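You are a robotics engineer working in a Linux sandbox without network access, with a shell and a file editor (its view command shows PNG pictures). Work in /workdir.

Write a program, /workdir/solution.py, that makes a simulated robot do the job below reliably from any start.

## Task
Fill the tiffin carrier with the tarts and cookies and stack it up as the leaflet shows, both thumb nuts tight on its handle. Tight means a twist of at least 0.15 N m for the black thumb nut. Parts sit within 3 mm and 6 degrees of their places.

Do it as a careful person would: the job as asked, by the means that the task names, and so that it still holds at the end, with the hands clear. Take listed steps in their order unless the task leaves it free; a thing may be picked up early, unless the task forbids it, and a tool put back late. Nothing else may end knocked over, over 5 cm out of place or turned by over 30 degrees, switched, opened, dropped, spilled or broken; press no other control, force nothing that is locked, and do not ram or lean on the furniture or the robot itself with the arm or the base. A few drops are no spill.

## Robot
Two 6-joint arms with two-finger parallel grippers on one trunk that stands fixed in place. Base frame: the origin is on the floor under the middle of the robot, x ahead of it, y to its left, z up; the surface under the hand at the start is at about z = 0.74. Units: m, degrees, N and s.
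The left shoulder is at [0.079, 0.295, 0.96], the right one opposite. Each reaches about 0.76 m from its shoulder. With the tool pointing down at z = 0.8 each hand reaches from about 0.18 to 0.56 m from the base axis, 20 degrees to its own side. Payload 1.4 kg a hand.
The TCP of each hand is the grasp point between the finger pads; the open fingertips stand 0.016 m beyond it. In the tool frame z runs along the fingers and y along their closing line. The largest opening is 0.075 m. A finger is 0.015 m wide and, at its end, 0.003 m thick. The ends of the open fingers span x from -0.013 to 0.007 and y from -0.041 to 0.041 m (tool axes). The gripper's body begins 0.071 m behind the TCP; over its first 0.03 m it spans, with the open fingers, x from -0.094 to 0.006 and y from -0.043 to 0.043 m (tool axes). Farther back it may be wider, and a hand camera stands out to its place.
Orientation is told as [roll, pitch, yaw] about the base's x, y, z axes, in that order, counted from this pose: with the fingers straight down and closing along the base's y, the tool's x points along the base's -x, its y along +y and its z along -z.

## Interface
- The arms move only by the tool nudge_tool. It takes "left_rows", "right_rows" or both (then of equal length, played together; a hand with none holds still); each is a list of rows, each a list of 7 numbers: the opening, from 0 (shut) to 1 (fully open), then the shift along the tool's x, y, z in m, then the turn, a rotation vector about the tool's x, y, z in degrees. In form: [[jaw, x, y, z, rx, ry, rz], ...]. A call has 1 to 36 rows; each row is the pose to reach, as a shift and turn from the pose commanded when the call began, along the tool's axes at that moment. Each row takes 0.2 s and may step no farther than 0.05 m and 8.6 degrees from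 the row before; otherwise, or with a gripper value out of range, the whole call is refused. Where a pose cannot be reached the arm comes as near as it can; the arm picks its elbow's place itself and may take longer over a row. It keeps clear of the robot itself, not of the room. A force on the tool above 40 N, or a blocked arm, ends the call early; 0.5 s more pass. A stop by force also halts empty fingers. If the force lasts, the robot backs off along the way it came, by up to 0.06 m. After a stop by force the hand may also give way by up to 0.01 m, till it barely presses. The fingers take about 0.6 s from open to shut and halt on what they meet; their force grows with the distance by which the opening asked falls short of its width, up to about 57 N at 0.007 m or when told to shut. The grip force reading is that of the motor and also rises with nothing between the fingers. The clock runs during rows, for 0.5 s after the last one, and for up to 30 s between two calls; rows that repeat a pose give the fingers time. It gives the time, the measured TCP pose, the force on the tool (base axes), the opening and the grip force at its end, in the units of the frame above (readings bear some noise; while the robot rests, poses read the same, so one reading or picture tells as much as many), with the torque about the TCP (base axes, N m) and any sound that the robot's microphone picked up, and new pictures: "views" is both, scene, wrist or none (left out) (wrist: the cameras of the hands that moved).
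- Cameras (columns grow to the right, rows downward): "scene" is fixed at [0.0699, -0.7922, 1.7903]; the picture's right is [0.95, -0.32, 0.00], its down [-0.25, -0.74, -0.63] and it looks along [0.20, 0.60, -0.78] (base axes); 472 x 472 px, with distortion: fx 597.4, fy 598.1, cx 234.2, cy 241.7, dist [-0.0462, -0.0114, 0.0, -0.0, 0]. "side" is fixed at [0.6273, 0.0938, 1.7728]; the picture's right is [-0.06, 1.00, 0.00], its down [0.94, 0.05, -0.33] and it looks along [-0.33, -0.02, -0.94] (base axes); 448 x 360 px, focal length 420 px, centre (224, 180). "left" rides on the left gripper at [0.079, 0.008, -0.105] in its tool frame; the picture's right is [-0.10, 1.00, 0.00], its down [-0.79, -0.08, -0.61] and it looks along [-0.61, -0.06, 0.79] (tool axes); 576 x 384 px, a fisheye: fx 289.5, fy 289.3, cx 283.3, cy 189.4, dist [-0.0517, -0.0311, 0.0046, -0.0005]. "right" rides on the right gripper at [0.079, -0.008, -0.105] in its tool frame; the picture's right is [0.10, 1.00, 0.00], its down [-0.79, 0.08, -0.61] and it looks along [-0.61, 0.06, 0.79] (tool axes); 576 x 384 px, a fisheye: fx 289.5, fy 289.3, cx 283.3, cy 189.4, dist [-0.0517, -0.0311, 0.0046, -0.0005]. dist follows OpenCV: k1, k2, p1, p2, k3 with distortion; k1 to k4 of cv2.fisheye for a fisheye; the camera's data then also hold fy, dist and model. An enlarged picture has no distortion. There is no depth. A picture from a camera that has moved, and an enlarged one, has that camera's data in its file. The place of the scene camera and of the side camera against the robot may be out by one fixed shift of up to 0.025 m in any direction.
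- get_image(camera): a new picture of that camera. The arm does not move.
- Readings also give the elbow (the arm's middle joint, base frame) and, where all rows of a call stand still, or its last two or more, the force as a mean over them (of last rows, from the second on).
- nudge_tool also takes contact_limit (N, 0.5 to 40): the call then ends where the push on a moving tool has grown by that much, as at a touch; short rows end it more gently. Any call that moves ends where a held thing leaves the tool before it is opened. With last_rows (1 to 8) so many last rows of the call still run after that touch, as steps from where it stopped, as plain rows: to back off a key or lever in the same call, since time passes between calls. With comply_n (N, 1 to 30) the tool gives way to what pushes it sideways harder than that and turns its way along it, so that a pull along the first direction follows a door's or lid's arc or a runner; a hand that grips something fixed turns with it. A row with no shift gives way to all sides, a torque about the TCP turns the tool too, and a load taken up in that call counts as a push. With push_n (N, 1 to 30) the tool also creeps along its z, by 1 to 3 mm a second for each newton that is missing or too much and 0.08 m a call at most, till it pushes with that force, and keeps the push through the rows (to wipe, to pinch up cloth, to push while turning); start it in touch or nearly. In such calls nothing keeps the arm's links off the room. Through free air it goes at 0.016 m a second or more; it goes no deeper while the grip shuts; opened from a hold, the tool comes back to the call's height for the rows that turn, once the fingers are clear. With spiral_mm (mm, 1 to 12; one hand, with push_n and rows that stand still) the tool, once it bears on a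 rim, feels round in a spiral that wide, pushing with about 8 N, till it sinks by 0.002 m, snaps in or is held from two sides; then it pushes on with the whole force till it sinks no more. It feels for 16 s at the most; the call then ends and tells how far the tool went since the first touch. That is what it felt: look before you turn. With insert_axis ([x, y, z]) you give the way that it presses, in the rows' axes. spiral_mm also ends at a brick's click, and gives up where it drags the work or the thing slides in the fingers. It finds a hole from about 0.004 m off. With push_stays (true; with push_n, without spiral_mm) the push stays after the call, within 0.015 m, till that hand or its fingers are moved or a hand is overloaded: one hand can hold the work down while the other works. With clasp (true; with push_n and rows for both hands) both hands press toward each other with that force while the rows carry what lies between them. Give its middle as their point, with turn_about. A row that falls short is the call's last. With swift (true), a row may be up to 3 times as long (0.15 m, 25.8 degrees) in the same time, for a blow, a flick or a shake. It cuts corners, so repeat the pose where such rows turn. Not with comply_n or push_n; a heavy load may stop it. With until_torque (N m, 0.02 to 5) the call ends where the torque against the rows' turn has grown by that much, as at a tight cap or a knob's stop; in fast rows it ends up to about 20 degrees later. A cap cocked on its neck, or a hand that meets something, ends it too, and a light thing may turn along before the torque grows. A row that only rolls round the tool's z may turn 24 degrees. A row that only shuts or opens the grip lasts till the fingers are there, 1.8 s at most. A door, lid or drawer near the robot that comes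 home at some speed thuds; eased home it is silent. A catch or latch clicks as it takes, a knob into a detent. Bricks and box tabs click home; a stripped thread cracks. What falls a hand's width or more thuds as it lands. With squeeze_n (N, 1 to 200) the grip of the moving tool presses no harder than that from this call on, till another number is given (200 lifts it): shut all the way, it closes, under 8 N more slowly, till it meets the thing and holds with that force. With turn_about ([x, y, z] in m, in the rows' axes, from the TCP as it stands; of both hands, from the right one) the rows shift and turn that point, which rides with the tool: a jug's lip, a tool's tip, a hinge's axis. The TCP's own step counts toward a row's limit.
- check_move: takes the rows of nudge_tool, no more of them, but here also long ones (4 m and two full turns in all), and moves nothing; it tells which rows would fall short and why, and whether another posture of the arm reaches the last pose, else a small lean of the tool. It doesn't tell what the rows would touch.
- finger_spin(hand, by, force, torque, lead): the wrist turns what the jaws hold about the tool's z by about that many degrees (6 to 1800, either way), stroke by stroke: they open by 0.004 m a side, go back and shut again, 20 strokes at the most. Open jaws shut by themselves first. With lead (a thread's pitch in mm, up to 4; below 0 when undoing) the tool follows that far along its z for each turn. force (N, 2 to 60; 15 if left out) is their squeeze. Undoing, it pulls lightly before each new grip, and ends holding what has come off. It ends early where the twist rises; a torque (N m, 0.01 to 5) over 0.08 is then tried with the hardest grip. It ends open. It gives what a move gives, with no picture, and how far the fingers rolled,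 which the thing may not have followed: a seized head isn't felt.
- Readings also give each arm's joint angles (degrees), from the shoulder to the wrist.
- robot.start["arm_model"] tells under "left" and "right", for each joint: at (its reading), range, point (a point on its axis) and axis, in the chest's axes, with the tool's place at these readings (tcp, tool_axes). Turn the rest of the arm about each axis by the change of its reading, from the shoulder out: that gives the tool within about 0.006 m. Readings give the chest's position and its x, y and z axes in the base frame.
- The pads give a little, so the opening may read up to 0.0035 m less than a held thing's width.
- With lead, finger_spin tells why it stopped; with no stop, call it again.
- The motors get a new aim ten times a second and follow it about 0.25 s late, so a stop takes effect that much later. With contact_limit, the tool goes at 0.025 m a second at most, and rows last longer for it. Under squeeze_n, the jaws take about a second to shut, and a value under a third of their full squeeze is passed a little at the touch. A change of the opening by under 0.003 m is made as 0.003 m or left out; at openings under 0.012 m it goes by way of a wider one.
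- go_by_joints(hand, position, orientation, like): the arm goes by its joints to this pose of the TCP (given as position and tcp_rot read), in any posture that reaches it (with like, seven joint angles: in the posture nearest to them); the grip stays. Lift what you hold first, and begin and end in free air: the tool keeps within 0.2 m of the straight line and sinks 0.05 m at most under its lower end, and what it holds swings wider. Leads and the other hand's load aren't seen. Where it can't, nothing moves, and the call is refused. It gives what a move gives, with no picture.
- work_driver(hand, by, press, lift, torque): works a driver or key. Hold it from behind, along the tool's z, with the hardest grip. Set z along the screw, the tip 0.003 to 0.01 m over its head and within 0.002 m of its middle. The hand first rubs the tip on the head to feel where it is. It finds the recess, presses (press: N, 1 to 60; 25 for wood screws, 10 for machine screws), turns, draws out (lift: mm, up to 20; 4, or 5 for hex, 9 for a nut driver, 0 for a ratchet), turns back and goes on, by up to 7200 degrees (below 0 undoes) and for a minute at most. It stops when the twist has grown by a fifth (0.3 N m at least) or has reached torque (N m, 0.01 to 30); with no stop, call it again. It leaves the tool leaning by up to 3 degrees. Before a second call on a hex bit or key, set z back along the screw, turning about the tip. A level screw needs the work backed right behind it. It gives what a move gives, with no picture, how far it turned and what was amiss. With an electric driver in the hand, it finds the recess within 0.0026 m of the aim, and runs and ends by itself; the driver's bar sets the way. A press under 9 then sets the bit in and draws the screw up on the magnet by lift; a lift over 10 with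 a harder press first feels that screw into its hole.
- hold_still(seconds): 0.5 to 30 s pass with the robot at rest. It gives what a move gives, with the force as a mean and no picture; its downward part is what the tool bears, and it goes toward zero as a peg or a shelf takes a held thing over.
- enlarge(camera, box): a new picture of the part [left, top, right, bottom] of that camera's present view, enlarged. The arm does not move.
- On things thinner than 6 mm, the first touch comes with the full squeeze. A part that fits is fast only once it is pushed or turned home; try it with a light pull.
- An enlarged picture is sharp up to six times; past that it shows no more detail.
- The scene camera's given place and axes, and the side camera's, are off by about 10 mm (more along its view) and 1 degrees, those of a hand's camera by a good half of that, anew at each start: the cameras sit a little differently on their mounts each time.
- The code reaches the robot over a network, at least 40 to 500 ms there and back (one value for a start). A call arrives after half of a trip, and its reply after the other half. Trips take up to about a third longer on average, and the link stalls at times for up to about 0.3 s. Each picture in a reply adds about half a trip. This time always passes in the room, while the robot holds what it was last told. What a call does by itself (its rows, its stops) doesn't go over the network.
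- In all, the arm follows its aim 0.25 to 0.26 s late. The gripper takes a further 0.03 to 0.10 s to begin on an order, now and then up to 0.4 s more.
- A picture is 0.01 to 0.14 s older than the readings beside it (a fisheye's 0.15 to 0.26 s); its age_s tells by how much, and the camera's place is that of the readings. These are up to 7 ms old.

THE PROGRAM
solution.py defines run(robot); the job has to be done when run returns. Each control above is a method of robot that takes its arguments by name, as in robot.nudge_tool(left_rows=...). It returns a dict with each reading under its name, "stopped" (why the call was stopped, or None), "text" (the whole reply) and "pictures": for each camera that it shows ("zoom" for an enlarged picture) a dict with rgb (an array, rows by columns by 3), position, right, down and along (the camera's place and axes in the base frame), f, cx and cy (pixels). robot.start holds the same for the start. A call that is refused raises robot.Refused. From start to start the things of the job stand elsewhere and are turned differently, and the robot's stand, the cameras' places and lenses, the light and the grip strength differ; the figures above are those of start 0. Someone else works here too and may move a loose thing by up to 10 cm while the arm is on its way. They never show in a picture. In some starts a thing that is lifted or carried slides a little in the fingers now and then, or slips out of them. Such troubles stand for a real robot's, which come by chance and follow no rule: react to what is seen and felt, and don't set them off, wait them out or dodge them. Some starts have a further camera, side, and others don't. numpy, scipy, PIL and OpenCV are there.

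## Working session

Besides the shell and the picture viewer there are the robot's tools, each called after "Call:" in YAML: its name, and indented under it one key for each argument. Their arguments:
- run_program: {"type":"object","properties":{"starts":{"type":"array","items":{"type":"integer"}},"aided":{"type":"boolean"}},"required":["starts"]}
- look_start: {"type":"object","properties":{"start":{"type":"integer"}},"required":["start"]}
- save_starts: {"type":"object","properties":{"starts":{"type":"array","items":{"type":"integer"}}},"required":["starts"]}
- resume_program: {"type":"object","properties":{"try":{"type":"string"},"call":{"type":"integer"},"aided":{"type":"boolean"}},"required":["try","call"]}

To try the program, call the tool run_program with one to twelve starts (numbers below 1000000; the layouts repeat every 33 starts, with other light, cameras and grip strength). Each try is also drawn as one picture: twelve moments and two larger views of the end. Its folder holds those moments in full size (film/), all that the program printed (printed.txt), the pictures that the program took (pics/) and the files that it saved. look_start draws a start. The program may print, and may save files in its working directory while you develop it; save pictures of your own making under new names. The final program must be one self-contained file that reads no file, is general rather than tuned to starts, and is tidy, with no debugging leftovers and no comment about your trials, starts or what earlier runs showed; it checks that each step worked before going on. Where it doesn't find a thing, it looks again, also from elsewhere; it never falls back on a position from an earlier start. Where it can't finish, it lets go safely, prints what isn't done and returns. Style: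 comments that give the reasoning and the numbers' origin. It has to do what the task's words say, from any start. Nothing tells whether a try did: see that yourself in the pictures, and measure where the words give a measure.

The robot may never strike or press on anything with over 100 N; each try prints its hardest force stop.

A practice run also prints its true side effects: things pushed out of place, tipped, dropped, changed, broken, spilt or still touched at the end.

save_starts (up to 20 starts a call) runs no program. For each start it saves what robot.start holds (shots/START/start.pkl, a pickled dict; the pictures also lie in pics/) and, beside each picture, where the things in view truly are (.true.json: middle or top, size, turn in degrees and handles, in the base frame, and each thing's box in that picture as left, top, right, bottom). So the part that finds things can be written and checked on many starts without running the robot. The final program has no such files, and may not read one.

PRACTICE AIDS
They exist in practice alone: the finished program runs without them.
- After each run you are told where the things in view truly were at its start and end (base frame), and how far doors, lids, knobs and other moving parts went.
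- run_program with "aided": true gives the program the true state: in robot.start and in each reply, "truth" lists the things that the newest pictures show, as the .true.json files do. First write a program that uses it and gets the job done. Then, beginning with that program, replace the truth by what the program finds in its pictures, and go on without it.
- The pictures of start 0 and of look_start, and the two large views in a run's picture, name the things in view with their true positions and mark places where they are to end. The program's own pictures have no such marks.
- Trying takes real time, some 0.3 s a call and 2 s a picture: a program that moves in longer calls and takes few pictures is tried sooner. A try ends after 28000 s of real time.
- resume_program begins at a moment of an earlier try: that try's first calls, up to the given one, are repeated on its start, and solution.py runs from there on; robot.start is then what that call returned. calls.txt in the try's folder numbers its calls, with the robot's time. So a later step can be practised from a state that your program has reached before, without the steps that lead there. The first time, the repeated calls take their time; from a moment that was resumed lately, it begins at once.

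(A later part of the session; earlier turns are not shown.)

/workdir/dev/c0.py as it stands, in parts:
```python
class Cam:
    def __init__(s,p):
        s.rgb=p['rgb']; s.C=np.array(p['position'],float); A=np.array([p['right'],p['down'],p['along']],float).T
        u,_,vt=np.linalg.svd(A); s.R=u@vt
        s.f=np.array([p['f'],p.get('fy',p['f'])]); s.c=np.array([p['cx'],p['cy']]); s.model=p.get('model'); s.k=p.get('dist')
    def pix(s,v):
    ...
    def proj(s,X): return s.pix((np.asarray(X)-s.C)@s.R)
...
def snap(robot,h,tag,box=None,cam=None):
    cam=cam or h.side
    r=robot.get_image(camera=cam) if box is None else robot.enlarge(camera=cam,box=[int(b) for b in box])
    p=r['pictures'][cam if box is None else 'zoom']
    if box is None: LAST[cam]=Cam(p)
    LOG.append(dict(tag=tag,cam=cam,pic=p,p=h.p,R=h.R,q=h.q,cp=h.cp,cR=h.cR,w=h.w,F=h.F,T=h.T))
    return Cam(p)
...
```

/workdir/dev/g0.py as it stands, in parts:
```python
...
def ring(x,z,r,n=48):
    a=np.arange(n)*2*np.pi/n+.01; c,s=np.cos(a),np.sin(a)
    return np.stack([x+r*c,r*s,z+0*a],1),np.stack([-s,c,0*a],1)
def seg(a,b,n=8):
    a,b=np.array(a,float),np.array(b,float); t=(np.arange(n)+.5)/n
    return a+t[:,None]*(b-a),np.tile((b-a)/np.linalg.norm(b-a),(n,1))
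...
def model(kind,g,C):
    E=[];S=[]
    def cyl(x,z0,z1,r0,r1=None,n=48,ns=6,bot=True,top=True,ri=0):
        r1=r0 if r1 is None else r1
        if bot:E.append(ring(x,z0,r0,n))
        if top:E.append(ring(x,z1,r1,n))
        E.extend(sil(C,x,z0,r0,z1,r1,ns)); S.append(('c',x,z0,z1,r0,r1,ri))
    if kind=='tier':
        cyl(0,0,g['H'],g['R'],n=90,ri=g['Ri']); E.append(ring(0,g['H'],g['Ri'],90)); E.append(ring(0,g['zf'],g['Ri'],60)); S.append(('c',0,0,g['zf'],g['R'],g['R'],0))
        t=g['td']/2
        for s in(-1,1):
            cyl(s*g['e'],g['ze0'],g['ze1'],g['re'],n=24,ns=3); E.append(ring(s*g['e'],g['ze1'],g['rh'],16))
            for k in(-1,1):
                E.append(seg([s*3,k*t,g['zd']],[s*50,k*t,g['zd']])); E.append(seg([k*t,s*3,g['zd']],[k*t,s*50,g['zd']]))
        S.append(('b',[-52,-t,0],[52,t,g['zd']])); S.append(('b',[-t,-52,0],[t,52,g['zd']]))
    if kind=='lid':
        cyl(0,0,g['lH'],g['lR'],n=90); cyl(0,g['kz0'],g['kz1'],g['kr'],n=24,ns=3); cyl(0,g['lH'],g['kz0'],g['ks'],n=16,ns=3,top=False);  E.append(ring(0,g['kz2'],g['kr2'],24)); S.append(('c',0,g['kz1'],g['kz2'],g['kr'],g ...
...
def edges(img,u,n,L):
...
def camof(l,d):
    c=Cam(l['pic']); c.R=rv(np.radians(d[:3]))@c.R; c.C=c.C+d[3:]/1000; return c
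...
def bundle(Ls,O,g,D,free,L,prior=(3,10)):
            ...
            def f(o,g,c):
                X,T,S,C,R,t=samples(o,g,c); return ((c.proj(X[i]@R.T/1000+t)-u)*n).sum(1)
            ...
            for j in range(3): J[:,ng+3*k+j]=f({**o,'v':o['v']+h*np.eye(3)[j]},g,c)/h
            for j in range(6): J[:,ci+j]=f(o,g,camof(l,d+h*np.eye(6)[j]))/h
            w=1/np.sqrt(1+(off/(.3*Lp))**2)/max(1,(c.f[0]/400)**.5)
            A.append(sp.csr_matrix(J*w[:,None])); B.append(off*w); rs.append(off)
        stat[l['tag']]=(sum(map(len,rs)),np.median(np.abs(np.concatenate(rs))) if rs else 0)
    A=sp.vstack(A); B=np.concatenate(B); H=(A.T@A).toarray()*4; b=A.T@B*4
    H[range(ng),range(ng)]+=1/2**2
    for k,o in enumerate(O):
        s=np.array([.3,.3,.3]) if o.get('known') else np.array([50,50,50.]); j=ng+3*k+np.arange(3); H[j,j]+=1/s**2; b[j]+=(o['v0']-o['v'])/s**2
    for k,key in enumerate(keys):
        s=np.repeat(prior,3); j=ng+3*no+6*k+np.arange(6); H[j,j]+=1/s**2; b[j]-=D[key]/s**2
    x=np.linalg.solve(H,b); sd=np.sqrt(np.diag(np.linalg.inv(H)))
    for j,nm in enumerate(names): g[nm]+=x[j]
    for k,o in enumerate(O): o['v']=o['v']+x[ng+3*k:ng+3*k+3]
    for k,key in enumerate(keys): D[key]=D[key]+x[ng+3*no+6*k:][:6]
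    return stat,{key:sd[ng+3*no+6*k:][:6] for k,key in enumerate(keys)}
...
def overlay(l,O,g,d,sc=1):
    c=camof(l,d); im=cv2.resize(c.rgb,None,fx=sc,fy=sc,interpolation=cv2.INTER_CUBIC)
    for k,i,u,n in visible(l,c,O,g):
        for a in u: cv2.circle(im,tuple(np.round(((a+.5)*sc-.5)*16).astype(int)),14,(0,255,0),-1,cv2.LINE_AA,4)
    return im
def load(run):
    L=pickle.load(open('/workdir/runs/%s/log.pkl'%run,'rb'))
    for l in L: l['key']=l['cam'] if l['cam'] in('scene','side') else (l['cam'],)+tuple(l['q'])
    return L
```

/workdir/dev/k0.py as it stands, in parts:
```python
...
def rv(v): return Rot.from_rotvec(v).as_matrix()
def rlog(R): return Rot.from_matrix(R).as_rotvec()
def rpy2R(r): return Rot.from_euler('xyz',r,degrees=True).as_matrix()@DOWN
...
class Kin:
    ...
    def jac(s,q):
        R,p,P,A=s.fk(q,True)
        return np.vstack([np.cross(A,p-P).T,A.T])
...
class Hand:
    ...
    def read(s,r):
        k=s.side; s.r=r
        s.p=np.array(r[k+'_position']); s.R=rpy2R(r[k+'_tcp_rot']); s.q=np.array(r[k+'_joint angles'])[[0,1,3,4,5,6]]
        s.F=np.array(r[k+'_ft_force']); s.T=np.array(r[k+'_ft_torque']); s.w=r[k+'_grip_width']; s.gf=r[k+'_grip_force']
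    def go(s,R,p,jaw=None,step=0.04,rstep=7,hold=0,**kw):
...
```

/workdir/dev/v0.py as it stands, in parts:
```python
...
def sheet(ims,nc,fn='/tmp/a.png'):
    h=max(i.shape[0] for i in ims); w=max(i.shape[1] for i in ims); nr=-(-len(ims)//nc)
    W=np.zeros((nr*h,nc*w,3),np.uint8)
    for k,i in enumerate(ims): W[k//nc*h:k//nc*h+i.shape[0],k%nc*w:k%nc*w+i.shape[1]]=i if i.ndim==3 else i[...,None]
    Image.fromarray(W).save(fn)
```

View /tmp/a.png

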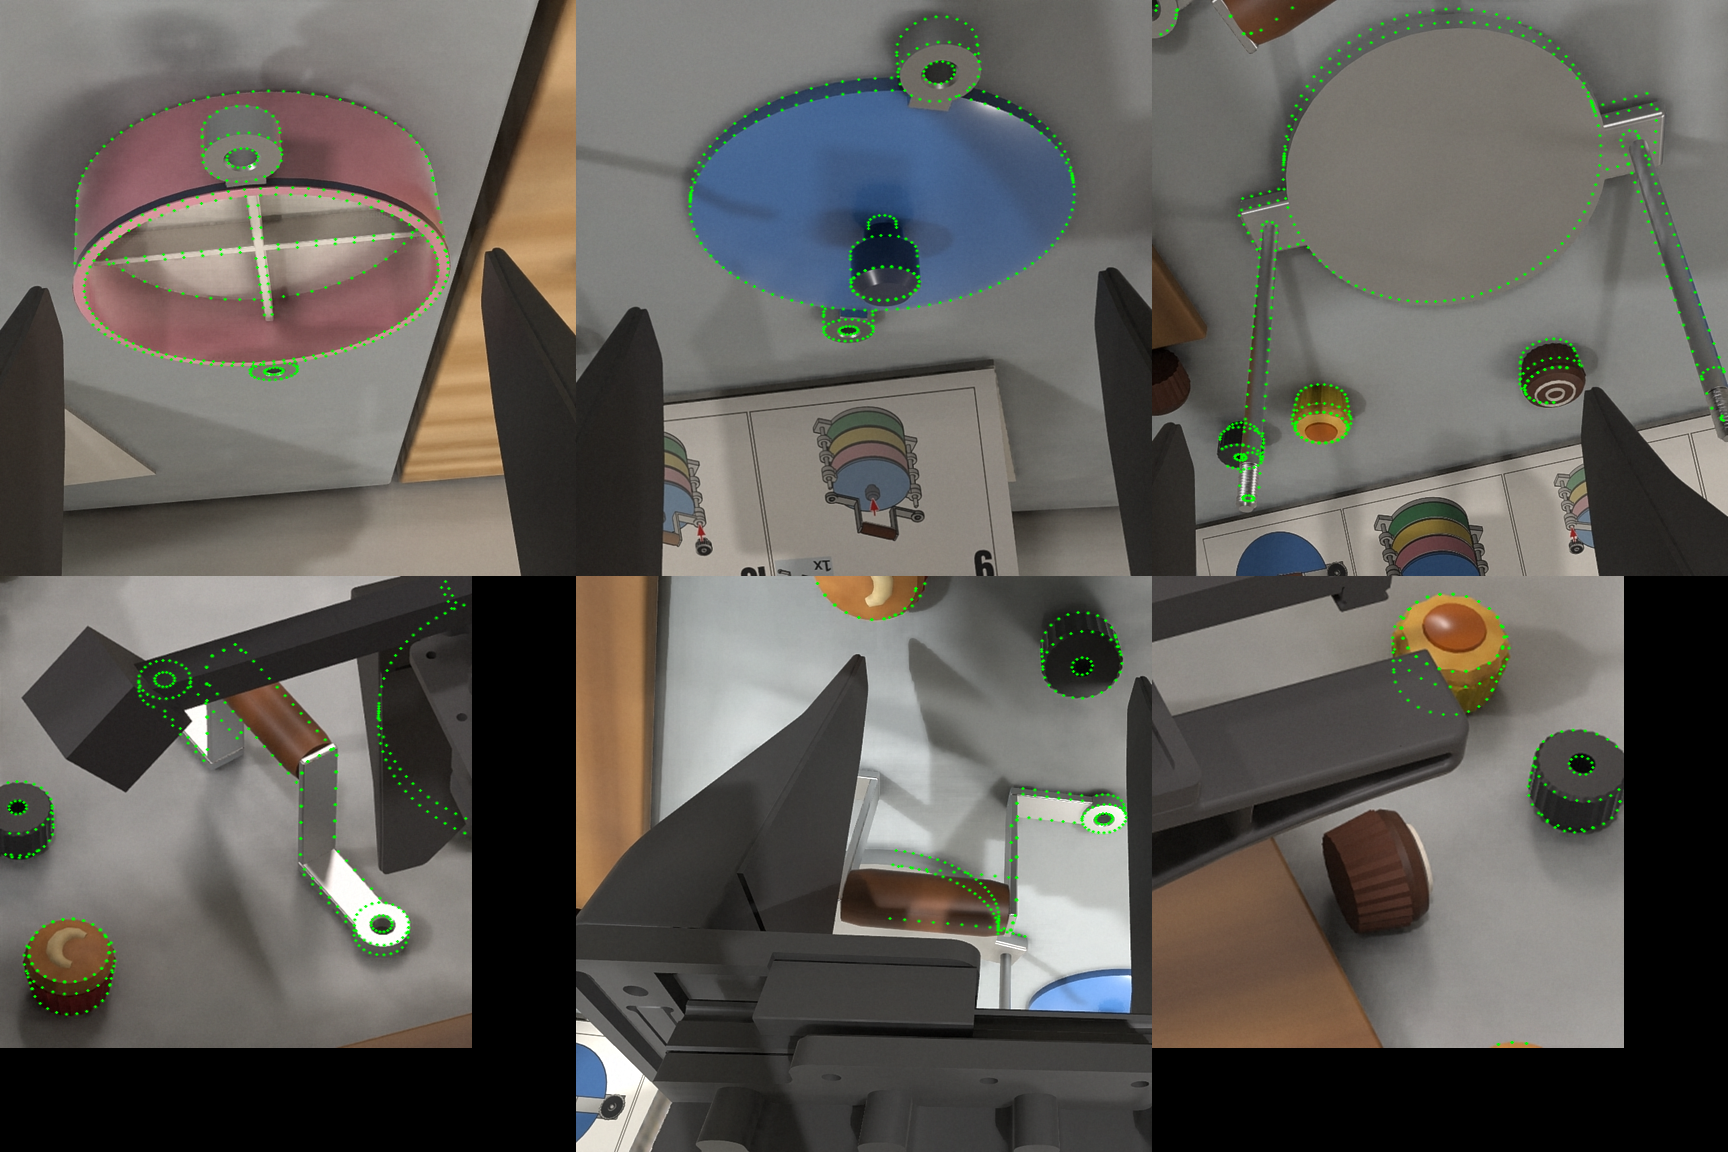

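```bash
cd /workdir/dev; sed -i "s/s.c=np.array(\[p\['cx'\],p\['cy'\]\])/s.c=np.array([p['cx'],p['cy']])-.5/" v0.py c0.py; cat > /tmp/t.py <<'EOF'
import sys; sys.path.insert(0,'/workdir/dev')
from g0 import *
L6=load('006_start0'); T={l['tag']:l for l in L6}
ims=[]
def br(a): return (255*(a/255.)**0.5).astype(np.uint8)
for t in ['zjaw1','zjaw0.4','zjaw0']: ims.append(br(T[t]['pic']['rgb']))
for t in ['L4rod1','R0cash','R2choc']: ims.append(br(T[t]['pic']['rgb']))
sheet(ims,3)
for t in ['zjaw1','zjaw0.4','zjaw0','L4rod1']: print(t,T[t]['w'],{k:v for k,v in T[t]['pic'].items() if k in('f','cx','cy')})
EOF
python3 /tmp/t.py
```

```text
zjaw1 0.0748 {'f': 764.9, 'cx': 280.8, 'cy': 297.3}
zjaw0.4 0.0297 {'f': 770.0, 'cx': 282.3, 'cy': 295.8}
zjaw0 0.0 {'f': 764.3, 'cx': 284.0, 'cy': 297.2}
L4rod1 0.075 {'f': 2148.8, 'cx': 753.5, 'cy': 211.9}
```

View /tmp/a.png

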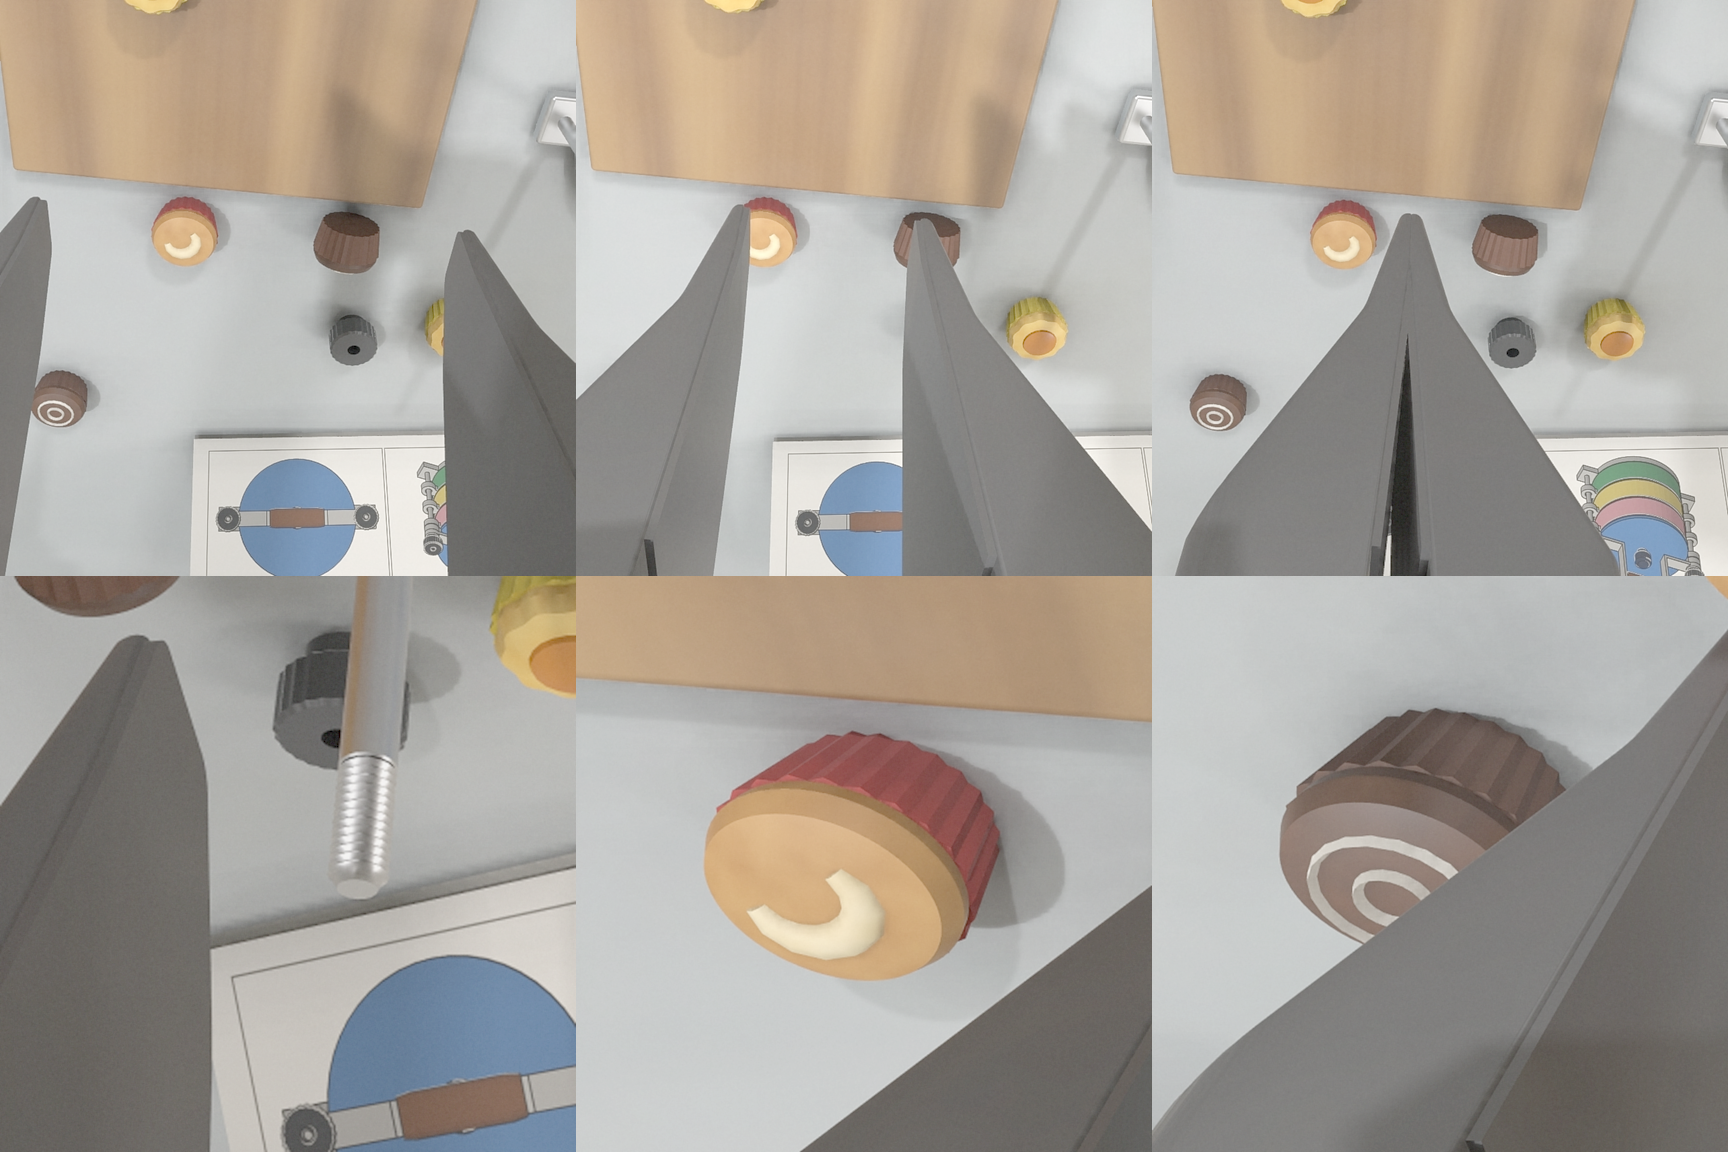

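```bash
cd /workdir/dev; cat > f0.py <<'EOF'
from g0 import *
np.set_printoptions(suppress=True,linewidth=200,precision=2)
FV=np.array([[6,0,16],[-6,0,16],[-30,.3,-10],[-50,1,-31],[6,2,16],[6,4.7,-2],[6,17,-38]],float)
FE=[(0,1,6),(1,2,12),(2,3,8),(4,5,12),(5,6,16),(0,4,3)]
def fpts(V,w):
    X=[];T=[]
    for s in(-1,1):
        for a,b,n in FE:
            x,t=seg(V[a],V[b],n); x=x.copy(); x[:,1]=s*(x[:,1]+w*500); t=t*[1,s,1]; X.append(x); T.append(t)
    return np.concatenate(X)/1000,np.concatenate(T)
def toolcam(l,d):
    c=Cam(l['pic']); c.C=l['R'].T@(c.C-l['p'])+d[3:]/1000; c.R=rv(np.radians(d[:3]))@l['R'].T@c.R; return c
def fuv(l,V,d):
    c=toolcam(l,d); X,T=fpts(V,l['w']); u=c.proj(X); t=c.proj(X+T*1e-4)-u; t/=np.linalg.norm(t,axis=1)[:,None]; return u,np.stack([-t[:,1],t[:,0]],1)
def fcoarse(l,V):
    im=cv2.GaussianBlur(l['pic']['rgb'].astype(np.float32).mean(2),(0,0),1.5); im=np.log(im+10); gx=cv2.Sobel(im,-1,1,0)/8; gy=cv2.Sobel(im,-1,0,1)/8
    c=toolcam(l,np.zeros(6)); X,T=fpts(V,l['w']); u,n=fuv(l,V,np.zeros(6))
    g=np.arange(-12,12.1,1); S=np.stack(np.meshgrid(g,g,np.arange(-12,12.1,2)),-1).reshape(-1,3)/1000@c.R.T
    v=np.clip(np.round(c.proj(X[None]-S[:,None])).astype(int),0,[im.shape[1]-1,im.shape[0]-1])
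    sc=np.minimum(np.abs(gx[v[...,1],v[...,0]]*n[:,0]+gy[v[...,1],v[...,0]]*n[:,1]),.2).mean(1)
    return np.r_[0,0,0,S[sc.argmax()]*1000]
def fbundle(Ls,V,D,Lp,free=True):
    keys=list(D); nv=V.size; N=nv+6*len(keys); H=np.zeros((N,N)); b=np.zeros(N); rs=[]
    for l in Ls:
        d=D[l['fk']]; u,n=fuv(l,V,d); im=np.log(l['pic']['rgb'].astype(np.float32)+10)*60
        off,ok=edges(im,u,n,round(Lp*max(1,l['pic']['f']/400))); ok&=(u>3).all(1)&(u[:,0]<572)&(u[:,1]<im.shape[0]-4)
        J=np.zeros((len(u),N)); h=1e-3; ci=nv+6*keys.index(l['fk'])
        if free:
            for j in range(nv): J[:,j]=((fuv(l,V+h*np.eye(nv)[j].reshape(V.shape),d)[0]-u)*n).sum(1)/h
        for j in range(6): J[:,ci+j]=((fuv(l,V,d+h*np.eye(6)[j])[0]-u)*n).sum(1)/h
        w=ok/(1+(off/(.3*Lp))**2)*4; H+=J.T@(J*w[:,None]); b+=J.T@(w*np.where(ok,off,0)); rs.append(np.median(np.abs(off[ok])))
    s=np.full(V.shape,2.); s[0,1]=.01; s[0,2]=.05; j=np.arange(nv); H[j,j]+=1/s.ravel()**2; b[j]+=(FV-V).ravel()/s.ravel()**2
    for k,key in enumerate(keys):
        s=np.repeat([.4,4],3); j=nv+6*k+np.arange(6); H[j,j]+=1/s**2; b[j]-=D[key]/s**2
    x=np.linalg.solve(H,b)
    if free: V+=x[:nv].reshape(V.shape)
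    for k,key in enumerate(keys): D[key]=D[key]+x[nv+6*k:][:6]
    return np.array(rs)
if __name__=='__main__':
    Ls=[]
    for i in range(33):
        s=pickle.load(open('/workdir/shots/%d/start.pkl'%i,'rb'))
        for h in('left','right'): Ls.append(dict(pic=s['pictures'][h],p=np.array(s[h+'_position']),R=rpy2R(s[h+'_tcp_rot']),w=s[h+'_grip_width'],fk=(i,h)))
    V=FV.copy(); D={l['fk']:fcoarse(l,V) for l in Ls}
    for l in load('006_start0'):
        if l['tag'] in('zjaw1','zjaw0.4','zjaw0.7','L4rod1','L0pink','L1lid','L2lid','jaw0.4'): l['fk']=(0,l['cam']); Ls.append(l)
    for Lp in[5,5,4,4,3,3,2,2,2]: rs=fbundle(Ls,V,D,Lp)
    print(V); print(rs); A=np.array(list(D.values())); print(A.mean(0),A.std(0),np.abs(A).max(0)); print(D[0,'left'],D[0,'right'])
    for h in('left','right'):
        l=[l for l in Ls if l['fk']==(0,h)][0]; c=toolcam(l,np.zeros(6)); print(c.C*1000,c.R.round(4).tolist())
    pickle.dump((V,D),open('/tmp/f.pkl','wb'))
    ims=[]
    for l in[Ls[-8],Ls[-1],Ls[7]]:
        im=l['pic']['rgb'].copy()
        for a in fuv(l,V,D[l['fk']])[0]: cv2.circle(im,tuple(np.round(a*16).astype(int)),14,(0,255,0),-1,cv2.LINE_AA,4)
        ims.append(im)
    sheet(ims,3)
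EOF
time python3 f0.py
```

```text
[[  4.92   0.01  15.97]
 [ -5.51  -0.    15.71]
 [-18.62   0.09   1.23]
 [-48.82   2.24 -32.01]
 [  5.05   2.74  16.85]
 [  5.05   7.66 -10.39]
 [  5.    18.93 -37.18]]
[0.37 0.28 0.11 0.14 0.13 0.15 0.12 0.12 0.13 0.16 0.16 0.15 0.1  0.14 0.11 0.25 0.1  0.13 0.15 0.13 0.13 0.25 0.1  0.09 0.15 0.1  0.1  0.14 0.12 0.22 0.12 0.17 0.12 0.24 0.12 0.11 0.1  0.17 0.12
 0.13 0.11 0.12 0.09 0.14 0.11 0.11 0.19 0.11 0.1  0.13 0.08 0.18 0.12 0.34 0.09 0.11 0.1  0.12 0.11 0.12 0.1  0.19 0.14 0.14 0.13 0.13 0.58 0.38 0.22 0.27 1.09 0.26 0.55 0.56]
[ 0.07  0.02  0.04 -0.55 -0.05  2.4 ] [0.28 0.32 0.31 4.93 3.43 5.16] [ 0.7   0.77  0.75 16.83  9.59 11.87]
[ 0.26 -0.01  0.07 -2.72  0.99  6.  ] [-0.64 -0.38  0.04 -0.69  4.88  3.06]
[  80.03    7.13 -104.16] [[-0.0975, -0.7872, -0.609], [0.9952, -0.0767, -0.0602], [0.0006, -0.612, 0.7909]]
[  79.83   -8.84 -105.42] [[0.0969, -0.7872, -0.609], [0.9953, 0.0767, 0.0592], [0.0001, -0.6119, 0.7909]]
real	0m14.426s
user	0m20.577s
sys	0m0.869s
```

```bash
cd /workdir/dev; python3 - <<'EOF'
s=open('g0.py').read()
s=s.replace("E.append(ring(0,g['zf'],g['Ri'],60));","E.append(ring(0,g['zf'],g['Ri'],60)); E.append(ring(0,g['H']-g['band'],g['R'],60));")
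open('g0.py','w').write(s)
EOF
cat > /tmp/t.py <<'EOF'
import sys; sys.path.insert(0,'/workdir/dev')
from g0 import *
np.set_printoptions(suppress=True,linewidth=200,precision=2)
L5=load('005_start0'); O,D,g=pickle.load(open('/tmp/b6.pkl','rb'))
for l in L5: l['tag']='a'+l['tag']
L6=load('006_start0'); L6=[l for i,l in enumerate(L6) if i in(0,7) or i>=50 or i in(26,27,34,36,46,47,49)]
L=L5+L6
g.update(H=30,lR=55,bR=55,bl=75,rH=126,rt=111,rr=3,band=3,ht=2.5,hx=27,kz1=23,kz2=25.5,kr2=7.5,bH=6,blH=6,pz=16,pz2=18,pr=13.5,pr2=12.3)
for Lp in[4,3,3]: st,sd=bundle(L,O,g,D,[],Lp,prior=(3,15))
for Lp in[3,3,3,2,2,2,2]: st,sd=bundle(L,O,g,D,[k for k in g if k not in('R','H','lR','bR','bl')],Lp,prior=(3,15))
print({k:round(float(v),2) for k,v in g.items()})
print([(o['kind'],(o['v']-o['v0']).round(1)) for o in O[:3]])
print({k:(round(float(v[1]),2)) for k,v in st.items()})
pickle.dump((O,D,g),open('/tmp/b7.pkl','wb'))
from f0 import toolcam
V,FD=pickle.load(open('/tmp/f.pkl','rb'))
s=pickle.load(open('/workdir/shots/0/start.pkl','rb'))
for side in('left','right'):
  K=Kin(s['arm_model'][side],np.array(s['chest position'])); qp=K.at
  for l in L:
    if l['cam']!=side or 'dist' not in l['pic']: continue
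    c=camof(l,D[l['key']]); m=toolcam(l,FD[0,side]); R=c.R@m.R.T; p=c.C-R@m.C
    e=np.r_[p-l['p'],rlog(R@l['R'].T)]; dq=np.degrees(np.linalg.solve(K.jac(l['q']),e))
    print('%5s'%l['tag'],'dp',e[:3]*1000,'dr',np.degrees(e[3:]),'dq',dq,'mv',np.round(l['q']-qp).astype(int),'sd %.2f'%sd[l['key']][1]); qp=l['q']
EOF
time python3 /tmp/t.py
```

```text
{'R': 55.0, 'H': 30.0, 'Ri': 52.03, 'zf': 4.51, 'band': 2.85, 'td': 2.83, 'zd': 13.63, 'e': 65.02, 're': 8.88, 'ze0': 21.19, 'ze1': 28.58, 'rh': 3.54, 'lR': 55.0, 'lH': 4.1, 'lze1': 7.57, 'kr': 9.63, 'kz0': 14.59, 'kz1': 24.49, 'kz2': 27.87, 'kr2': 6.89, 'ks': 3.98, 'lre': 8.85, 'lrh': 3.44, 'bR': 55.0, 'bH': 7.97, 'bw': 10.09, 'bl': 75.0, 'blH': 7.14, 'rr': 2.88, 'rH': 124.38, 'rt': 110.48, 'p0': 12.63, 'p1': 14.69, 'pc': 13.29, 'pr': 13.0, 'pz': 17.42, 'pr2': 12.99, 'pz2': 17.43, 'nr': 11.51, 'nH': 16.82, 'nz': 6.26, 'nc': 7.72, 'nh': 2.81, 'hre': 8.9, 'hez': 5.7, 'hrh': 3.44, 'hx': 26.26, 'ht': 2.06, 'hw': 6.73, 'hH': 55.1, 'hgz': 49.2, 'hgr': 8.6, 'hft': 3.57}
[('base', array([-0.9, -0.8,  0. ])), ('tier', array([ 1.1, -5.6, -0.1])), ('pastry', array([-0.3,  1.7, -0. ]))]
{'aL0': 0.22, 'aL1': 0.21, 'aL2': 0.26, 'aL2pink': 0.29, 'aL2lid': 0.38, 'aL3': 0.22, 'aL4': 0.23, 'aL4pink': 0.23, 'aL5': 0.16, 'aL6': 0.21, 'aL7': 0.38, 'aL8': 0.25, 'aL9': 0.4, 'aL9base': 0.43, 'aL10': 0.24, 'aL11': 0.27, 'aL11handle': 0.35, 'aL12': 0.22, 'aR0': 0.24, 'aR1': 0.25, 'aR2': 0.27, 'aR3': 0.25, 'aR4': 0.23, 'aR5': 0.31, 'aR6': 0.21, 'aR7': 0.29, 'aR8': 0.29, 'aR9': 0.26, 'scene': 0.39, 'side': 0.26, 'jaw1': 0.26, 'zjaw1': 0.4, 'R0': 0.28, 'R0cash': 0.71, 'R3': 0.3, 'R3nut': 0.9, 'R3handle': 0.42, 'L0': 0.29, 'L0pink': 0.38, 'L0eye': 0.85, 'L1': 0.28, 'L1lid': 0.47, 'L1eye': 0.93, 'L2': 0.2, 'L2lid': 0.5, 'L2eye': 0.64, 'L3': 0.26, 'L3yellow':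 0.37, 'L4': 0.53, 'L4base': 0.83, 'L4rod0': 1.88, 'L4rod1': 1.68, 'L5': 0.68, 'L5base': 1.14, 'L5rod0': 1.58, 'L5rod1': 1.78}
  aL0 dp [ 1.04 -3.93 -2.57] dr [ 0.96 -3.87  0.41] dq [ 1.29 -3.29  3.38 -3.96  0.97  1.7 ] mv [-13  -7   6  -1   0 -13] sd 0.02
  aL1 dp [ 1.05 -3.28 -8.95] dr [ 1.06 -4.22  0.02] dq [ 1.   -3.18  4.32 -5.36  0.65  1.32] mv [  0  17 -14  17   0   0] sd 0.02
  aL2 dp [-0.23 -4.31 -2.04] dr [ 0.93 -3.58  0.4 ] dq [ 1.   -3.44  4.83 -4.97  0.92  1.4 ] mv [  0   5  -5 -20   0   0] sd 0.02
  aL3 dp [-1.2  -3.51  0.83] dr [ 0.81 -3.52  0.71] dq [ 0.82 -3.66  5.25 -5.12  1.06  1.37] mv [  0   3   0 -12   0   0] sd 0.04
  aL4 dp [-2.26 -3.76  3.53] dr [ 0.64 -3.42  0.88] dq [ 0.8  -3.68  5.46 -5.2   1.18  1.36] mv [  0   3   1 -14   0   0] sd 0.03
  aL5 dp [-4.73 -3.95  5.9 ] dr [ 0.59 -3.5   1.  ] dq [ 0.83 -4.17  6.42 -5.76  1.42  1.3 ] mv [  0   3  -1 -11   0   0] sd 0.19
  aL6 dp [ 0.05 -2.91 -1.5 ] dr [ 0.78 -3.5   0.26] dq [ 0.64 -3.38  4.64 -4.8   0.49  0.9 ] mv [-5 -9  3 36  0 40] sd 0.03
  aL7 dp [-1.13 -2.35 -1.26] dr [ 0.51 -4.26  0.69] dq [ 0.69 -4.04  5.54 -5.7   0.84  1.38] mv [  9  -1   1   0   0 -80] sd 0.03
  aL8 dp [-0.69 -2.83  1.13] dr [ 0.45 -4.58  0.73] dq [ 0.96 -4.    5.06 -5.55  1.02  1.7 ] mv [  3  -6   8  -2   0 -43] sd 0.03
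  aL9 dp [ 1.08 -6.61 -1.51] dr [-0.64 -2.86  0.71] dq [ 0.9  -2.73  4.62 -4.71  0.84  1.6 ] mv [ 22  27 -48  21   0  81] sd 0.02
 aL10 dp [-2.42 -7.17  0.8 ] dr [-0.6  -3.69  0.89] dq [ 1.55 -3.34  5.05 -5.25  1.85  2.04] mv [  0 -16  26 -24   0   0] sd 0.03
 aL11 dp [-1.11 -8.62 -3.11] dr [-0.95 -3.49  0.68] dq [ 1.52 -2.56  4.14 -4.93  1.33  2.19] mv [ 8  5 -3 13  1 38] sd 0.02
 aL12 dp [ 0.85 -3.77 -2.45] dr [ 1.01 -3.87  0.44] dq [ 1.29 -3.33  3.41 -3.93  1.03  1.73] mv [-36 -30  34  -4   0 -36] sd 0.02
   L0 dp [-2.35 -2.07  6.19] dr [ 1.37 -3.3   1.03] dq [ 0.68 -3.62  4.17 -4.2   1.25  1.31] mv [-13  12  20 -57  -6 -12] sd 0.02
   L1 dp [-1.33 -5.25  6.07] dr [-0.25 -3.58  0.98] dq [ 1.42 -2.97  3.33 -3.69  1.6   1.92] mv [28  0  0  0 11 25] sd 0.02
   L2 dp [-1.73 -6.04 -0.77] dr [ 0.46 -3.64  0.46] dq [ 1.14 -4.1   6.94 -6.33  1.16  1.54] mv [ -5  31 -58  49  -5  -3] sd 0.02
   L3 dp [ 1.51 -5.55 -0.94] dr [ 0.12 -3.94  0.68] dq [ 1.64 -2.9   2.9  -3.78  1.17  2.27] mv [  4 -40  58 -18   0   4] sd 0.02
   L4 dp [-1.93 -9.71  4.88] dr [-0.79 -2.66  0.66] dq [ 1.73 -1.47  1.27 -2.08  1.65  2.05] mv [ 25  19 -36   4   8  14] sd 0.02
   L5 dp [-5.1  -7.61  1.52] dr [-0.97 -2.56 -0.71] dq [ 1.42 -2.91  4.6  -4.27  0.8   0.53] mv [ -4  10 -21  11   1   5] sd 0.02
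  aR0 dp [ 1.48  1.61 -3.06] dr [-0.38 -0.22  0.14] dq [ 0.46  0.41  0.21 -0.7   0.43  0.32] mv [-25 -12  21  -8   0 -25] sd 0.02
  aR1 dp [ 2.86  2.98 -3.84] dr [-0.21 -0.53  0.47] dq [ 0.6   0.55 -0.14 -0.88  0.29  0.24] mv [ -3  17 -15  16  -6  -4] sd 0.03
  aR2 dp [-0.49  3.77 -2.32] dr [-0.31  0.02  0.4 ] dq [ 0.68  0.28  0.1  -0.28  0.3   0.27] mv [ -3  10 -13 -16   5  -2] sd 0.03
  aR3 dp [-2.13  3.15 -1.59] dr [-0.39  0.15  0.31] dq [ 0.59  0.    0.33 -0.09  0.42  0.16] mv [ -1   0   9 -29   5  -1] sd 0.05
  aR4 dp [-2.93  0.55 -2.5 ] dr [-0.52  0.16  0.12] dq [ 0.32 -0.21  0.85 -0.33  0.48 -0.03] mv [ 5  5 -7 -8  4  3] sd 0.17
  aR5 dp [ 1.19  1.84 -2.95] dr [-0.48 -0.3   0.14] dq [ 0.44  0.36  0.16 -0.65  0.55  0.31] mv [  1 -11   6  33  -9 -41] sd 0.03
  aR6 dp [-1.35  3.73 -2.71] dr [-0.24 -0.17  0.45] dq [ 0.74 -0.1   0.72 -0.74  0.26  0.29] mv [-8 -3  5 -1  0 80] sd 0.04
  aR7 dp [ 1.14  1.81 -2.94] dr [-0.35 -0.58  0.13] dq [ 0.44  0.12  0.56 -1.08  0.54  0.32] mv [  12   -2    2    0    0 -122] sd 0.04
  aR8 dp [-0.37 -0.59 -3.97] dr [-0.72 -0.12  0.09] dq [ 0.21  0.02  0.85 -0.59  0.68 -0.06] mv [ 10  17 -35   2   1  70] sd 0.02
  aR9 dp [ 0.94  2.81 -2.97] dr [-0.42 -0.25  0.45] dq [ 0.77  0.38  0.21 -0.69  0.48  0.32] mv [-13 -34  47   2   0  16] sd 0.02
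 jaw1 dp [-0.09  2.38 -2.99] dr [-0.47 -0.08  0.43] dq [ 0.55  0.37  0.11 -0.37  0.46  0.11] mv [  3  24 -26   2   0   3] sd 0.02
   R0 dp [ 0.16 -0.77 -2.15] dr [-0.55 -0.03  0.14] dq [ 0.09  0.45 -0.4   0.18  0.5  -0.07] mv [  5  36 -30  -7   0   5] sd 0.02
   R3 dp [ 3.5  -2.64 -3.44] dr [-0.76 -0.33  0.19] dq [-0.3   0.71 -0.44  0.16  0.69 -0.5 ] mv [ 28 -22  42 -20   0   8] sd 0.02
real	0m40.372s
user	0m41.295s
sys	0m0.178s
```

```bash
cd /workdir/dev; sed -i 's/s=np.array(\[.3,.3,.3\]) if/s=np.array([.03,.03,.03]) if/' g0.py; cat > /tmp/t.py <<'EOF'
import sys; sys.path.insert(0,'/workdir/dev')
from g0 import *
np.set_printoptions(suppress=True,linewidth=200,precision=2)
L5=load('005_start0'); O,D,g=pickle.load(open('/tmp/b7.pkl','rb'))
print([(o['kind'][0],o['v0'][:2].round().tolist(),(o['v']-o['v0'])[:2].round(1).tolist()) for o in O])
for l in L5: l['tag']='a'+l['tag']
L6=load('006_start0'); L6=[l for i,l in enumerate(L6) if i in(0,7) or i>=50 or i in(26,27,34,36,46,47,49)]
L=L5+L6
for Lp in[4,4,4,3,3,3,3,2,2,2,2]: st,sd=bundle(L,O,g,D,list(g),Lp,prior=(3,15))
print({k:round(float(v),2) for k,v in g.items()})
print([(o['kind'][0],(o['v']-o['v0'])[:2].round(1).tolist()) for o in O])
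print({k:(round(float(v[1]),2)) for k,v in st.items()})
pickle.dump((O,D,g),open('/tmp/b8.pkl','wb'))
T={l['tag']:l for l in L}
sheet([overlay(T[t],O,g,D[T[t]['key']]) for t in['L4base','L5base','L4rod1']],3)
EOF
time python3 /tmp/t.py
```

```text
[('b', [440.0, 50.0], [-0.9, -0.8]), ('t', [304.0, 433.0], [1.1, -5.6]), ('p', [394.0, -184.0], [-0.3, 1.7]), ('p', [228.0, -188.0], [1.4, 2.1]), ('p', [243.0, 108.0], [1.2, -1.3]), ('p', [553.0, -34.0], [-1.9, 0.1]), ('t', [262.0, 234.0], [1.7, -2.8]), ('p', [554.0, 81.0], [-2.6, -1.8]), ('p', [627.0, -234.0], [-2.3, 1.9]), ('p', [330.0, -331.0], [0.6, 3.5]), ('t', [497.0, 372.0], [-1.8, -5.1]), ('p', [253.0, -9.0], [1.9, -0.1]), ('p', [510.0, -170.0], [-1.5, 1.7]), ('p', [276.0, -278.0], [1.7, 2.7]), ('p', [270.0, -337.0], [1.6, 3.6]), ('l', [489.0, 216.0], [-1.8, -2.9]), ('h', [343.0, 45.0], [-3.3, -3.3]), ('n', [257.0, 60.0], [-1.2, -5.3]), ('n', [569.0, -81.0], [-5.2, -2.1])]
{'R': 55.94, 'H': 29.54, 'Ri': 52.83, 'zf': 3.81, 'band': 2.72, 'td': 2.87, 'zd': 13.05, 'e': 65.97, 're': 9.03, 'ze0': 20.71, 'ze1': 28.34, 'rh': 3.61, 'lR': 55.9, 'lH': 3.77, 'lze1': 7.35, 'kr': 9.77, 'kz0': 14.33, 'kz1': 24.35, 'kz2': 27.79, 'kr2': 6.98, 'ks': 4.1, 'lre': 9.0, 'lrh': 3.49, 'bR': 56.0, 'bH': 7.65, 'bw': 10.35, 'bl': 74.4, 'blH': 6.6, 'rr': 2.92, 'rH': 123.84, 'rt': 111.43, 'p0': 12.92, 'p1': 14.85, 'pc': 13.43, 'pr': 13.12, 'pz': 17.43, 'pr2': 13.12, 'pz2': 17.43, 'nr': 11.63, 'nH': 16.71, 'nz': 6.1, 'nc': 8.06, 'nh': 2.82, 'hre': 8.98, 'hez': 5.42, 'hrh': 3.46, 'hx': 26.45, 'ht': 2.26, 'hw': 6.81, 'hH': 55.41, 'hgz': 49.6, 'hgr': 8.79, 'hft': 3.15}
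[('b', [-0.1, -0.0]), ('t', [-0.0, 0.1]), ('p', [-0.1, -0.1]), ('p', [-0.0, 0.1]), ('p', [-0.1, -0.0]), ('p', [0.0, 0.0]), ('t', [0.1, 0.1]), ('p', [-0.2, -0.3]), ('p', [0.1, -0.0]), ('p', [-0.0, 0.0]), ('t', [-0.0, 0.0]), ('p', [0.2, -0.0]), ('p', [0.0, 0.0]), ('p', [0.1, -0.0]), ('p', [0.0, 0.0]), ('l', [-0.3, 0.0]), ('h', [-3.9, -2.6]), ('n', [-2.8, -4.5]), ('n', [-2.8, -2.8])]
{'aL0': 0.22, 'aL1': 0.19, 'aL2': 0.25, 'aL2pink': 0.2, 'aL2lid': 0.3, 'aL3': 0.21, 'aL4': 0.23, 'aL4pink': 0.19, 'aL5': 0.17, 'aL6': 0.19, 'aL7': 0.2, 'aL8': 0.21, 'aL9': 0.21, 'aL9base': 0.23, 'aL10': 0.23, 'aL11': 0.25, 'aL11handle': 0.29, 'aL12': 0.21, 'aR0': 0.23, 'aR1': 0.25, 'aR2': 0.29, 'aR3': 0.22, 'aR4': 0.25, 'aR5': 0.26, 'aR6': 0.21, 'aR7': 0.24, 'aR8': 0.26, 'aR9': 0.24, 'scene': 0.39, 'side': 0.24, 'jaw1': 0.24, 'zjaw1': 0.38, 'R0': 0.24, 'R0cash': 0.69, 'R3': 0.24, 'R3nut': 0.98, 'R3handle': 0.47, 'L0': 0.29, 'L0pink': 0.32, 'L0eye': 0.89, 'L1': 0.29, 'L1lid': 0.39, 'L1eye': 1.17, 'L2': 0.21, 'L2lid': 0.3, 'L2eye': 0.5, 'L3': 0.24, 'L3yellow': 0.29, 'L4': 0.24, 'L4base': 0.39, 'L4rod0': 1.15, 'L4rod1': 1.42, 'L5': 0.61, 'L5base': 1.12, 'L5rod0': 2.05, 'L5rod1': 2.35}
real	0m49.610s
user	0m50.657s
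sys	0m0.184s
```

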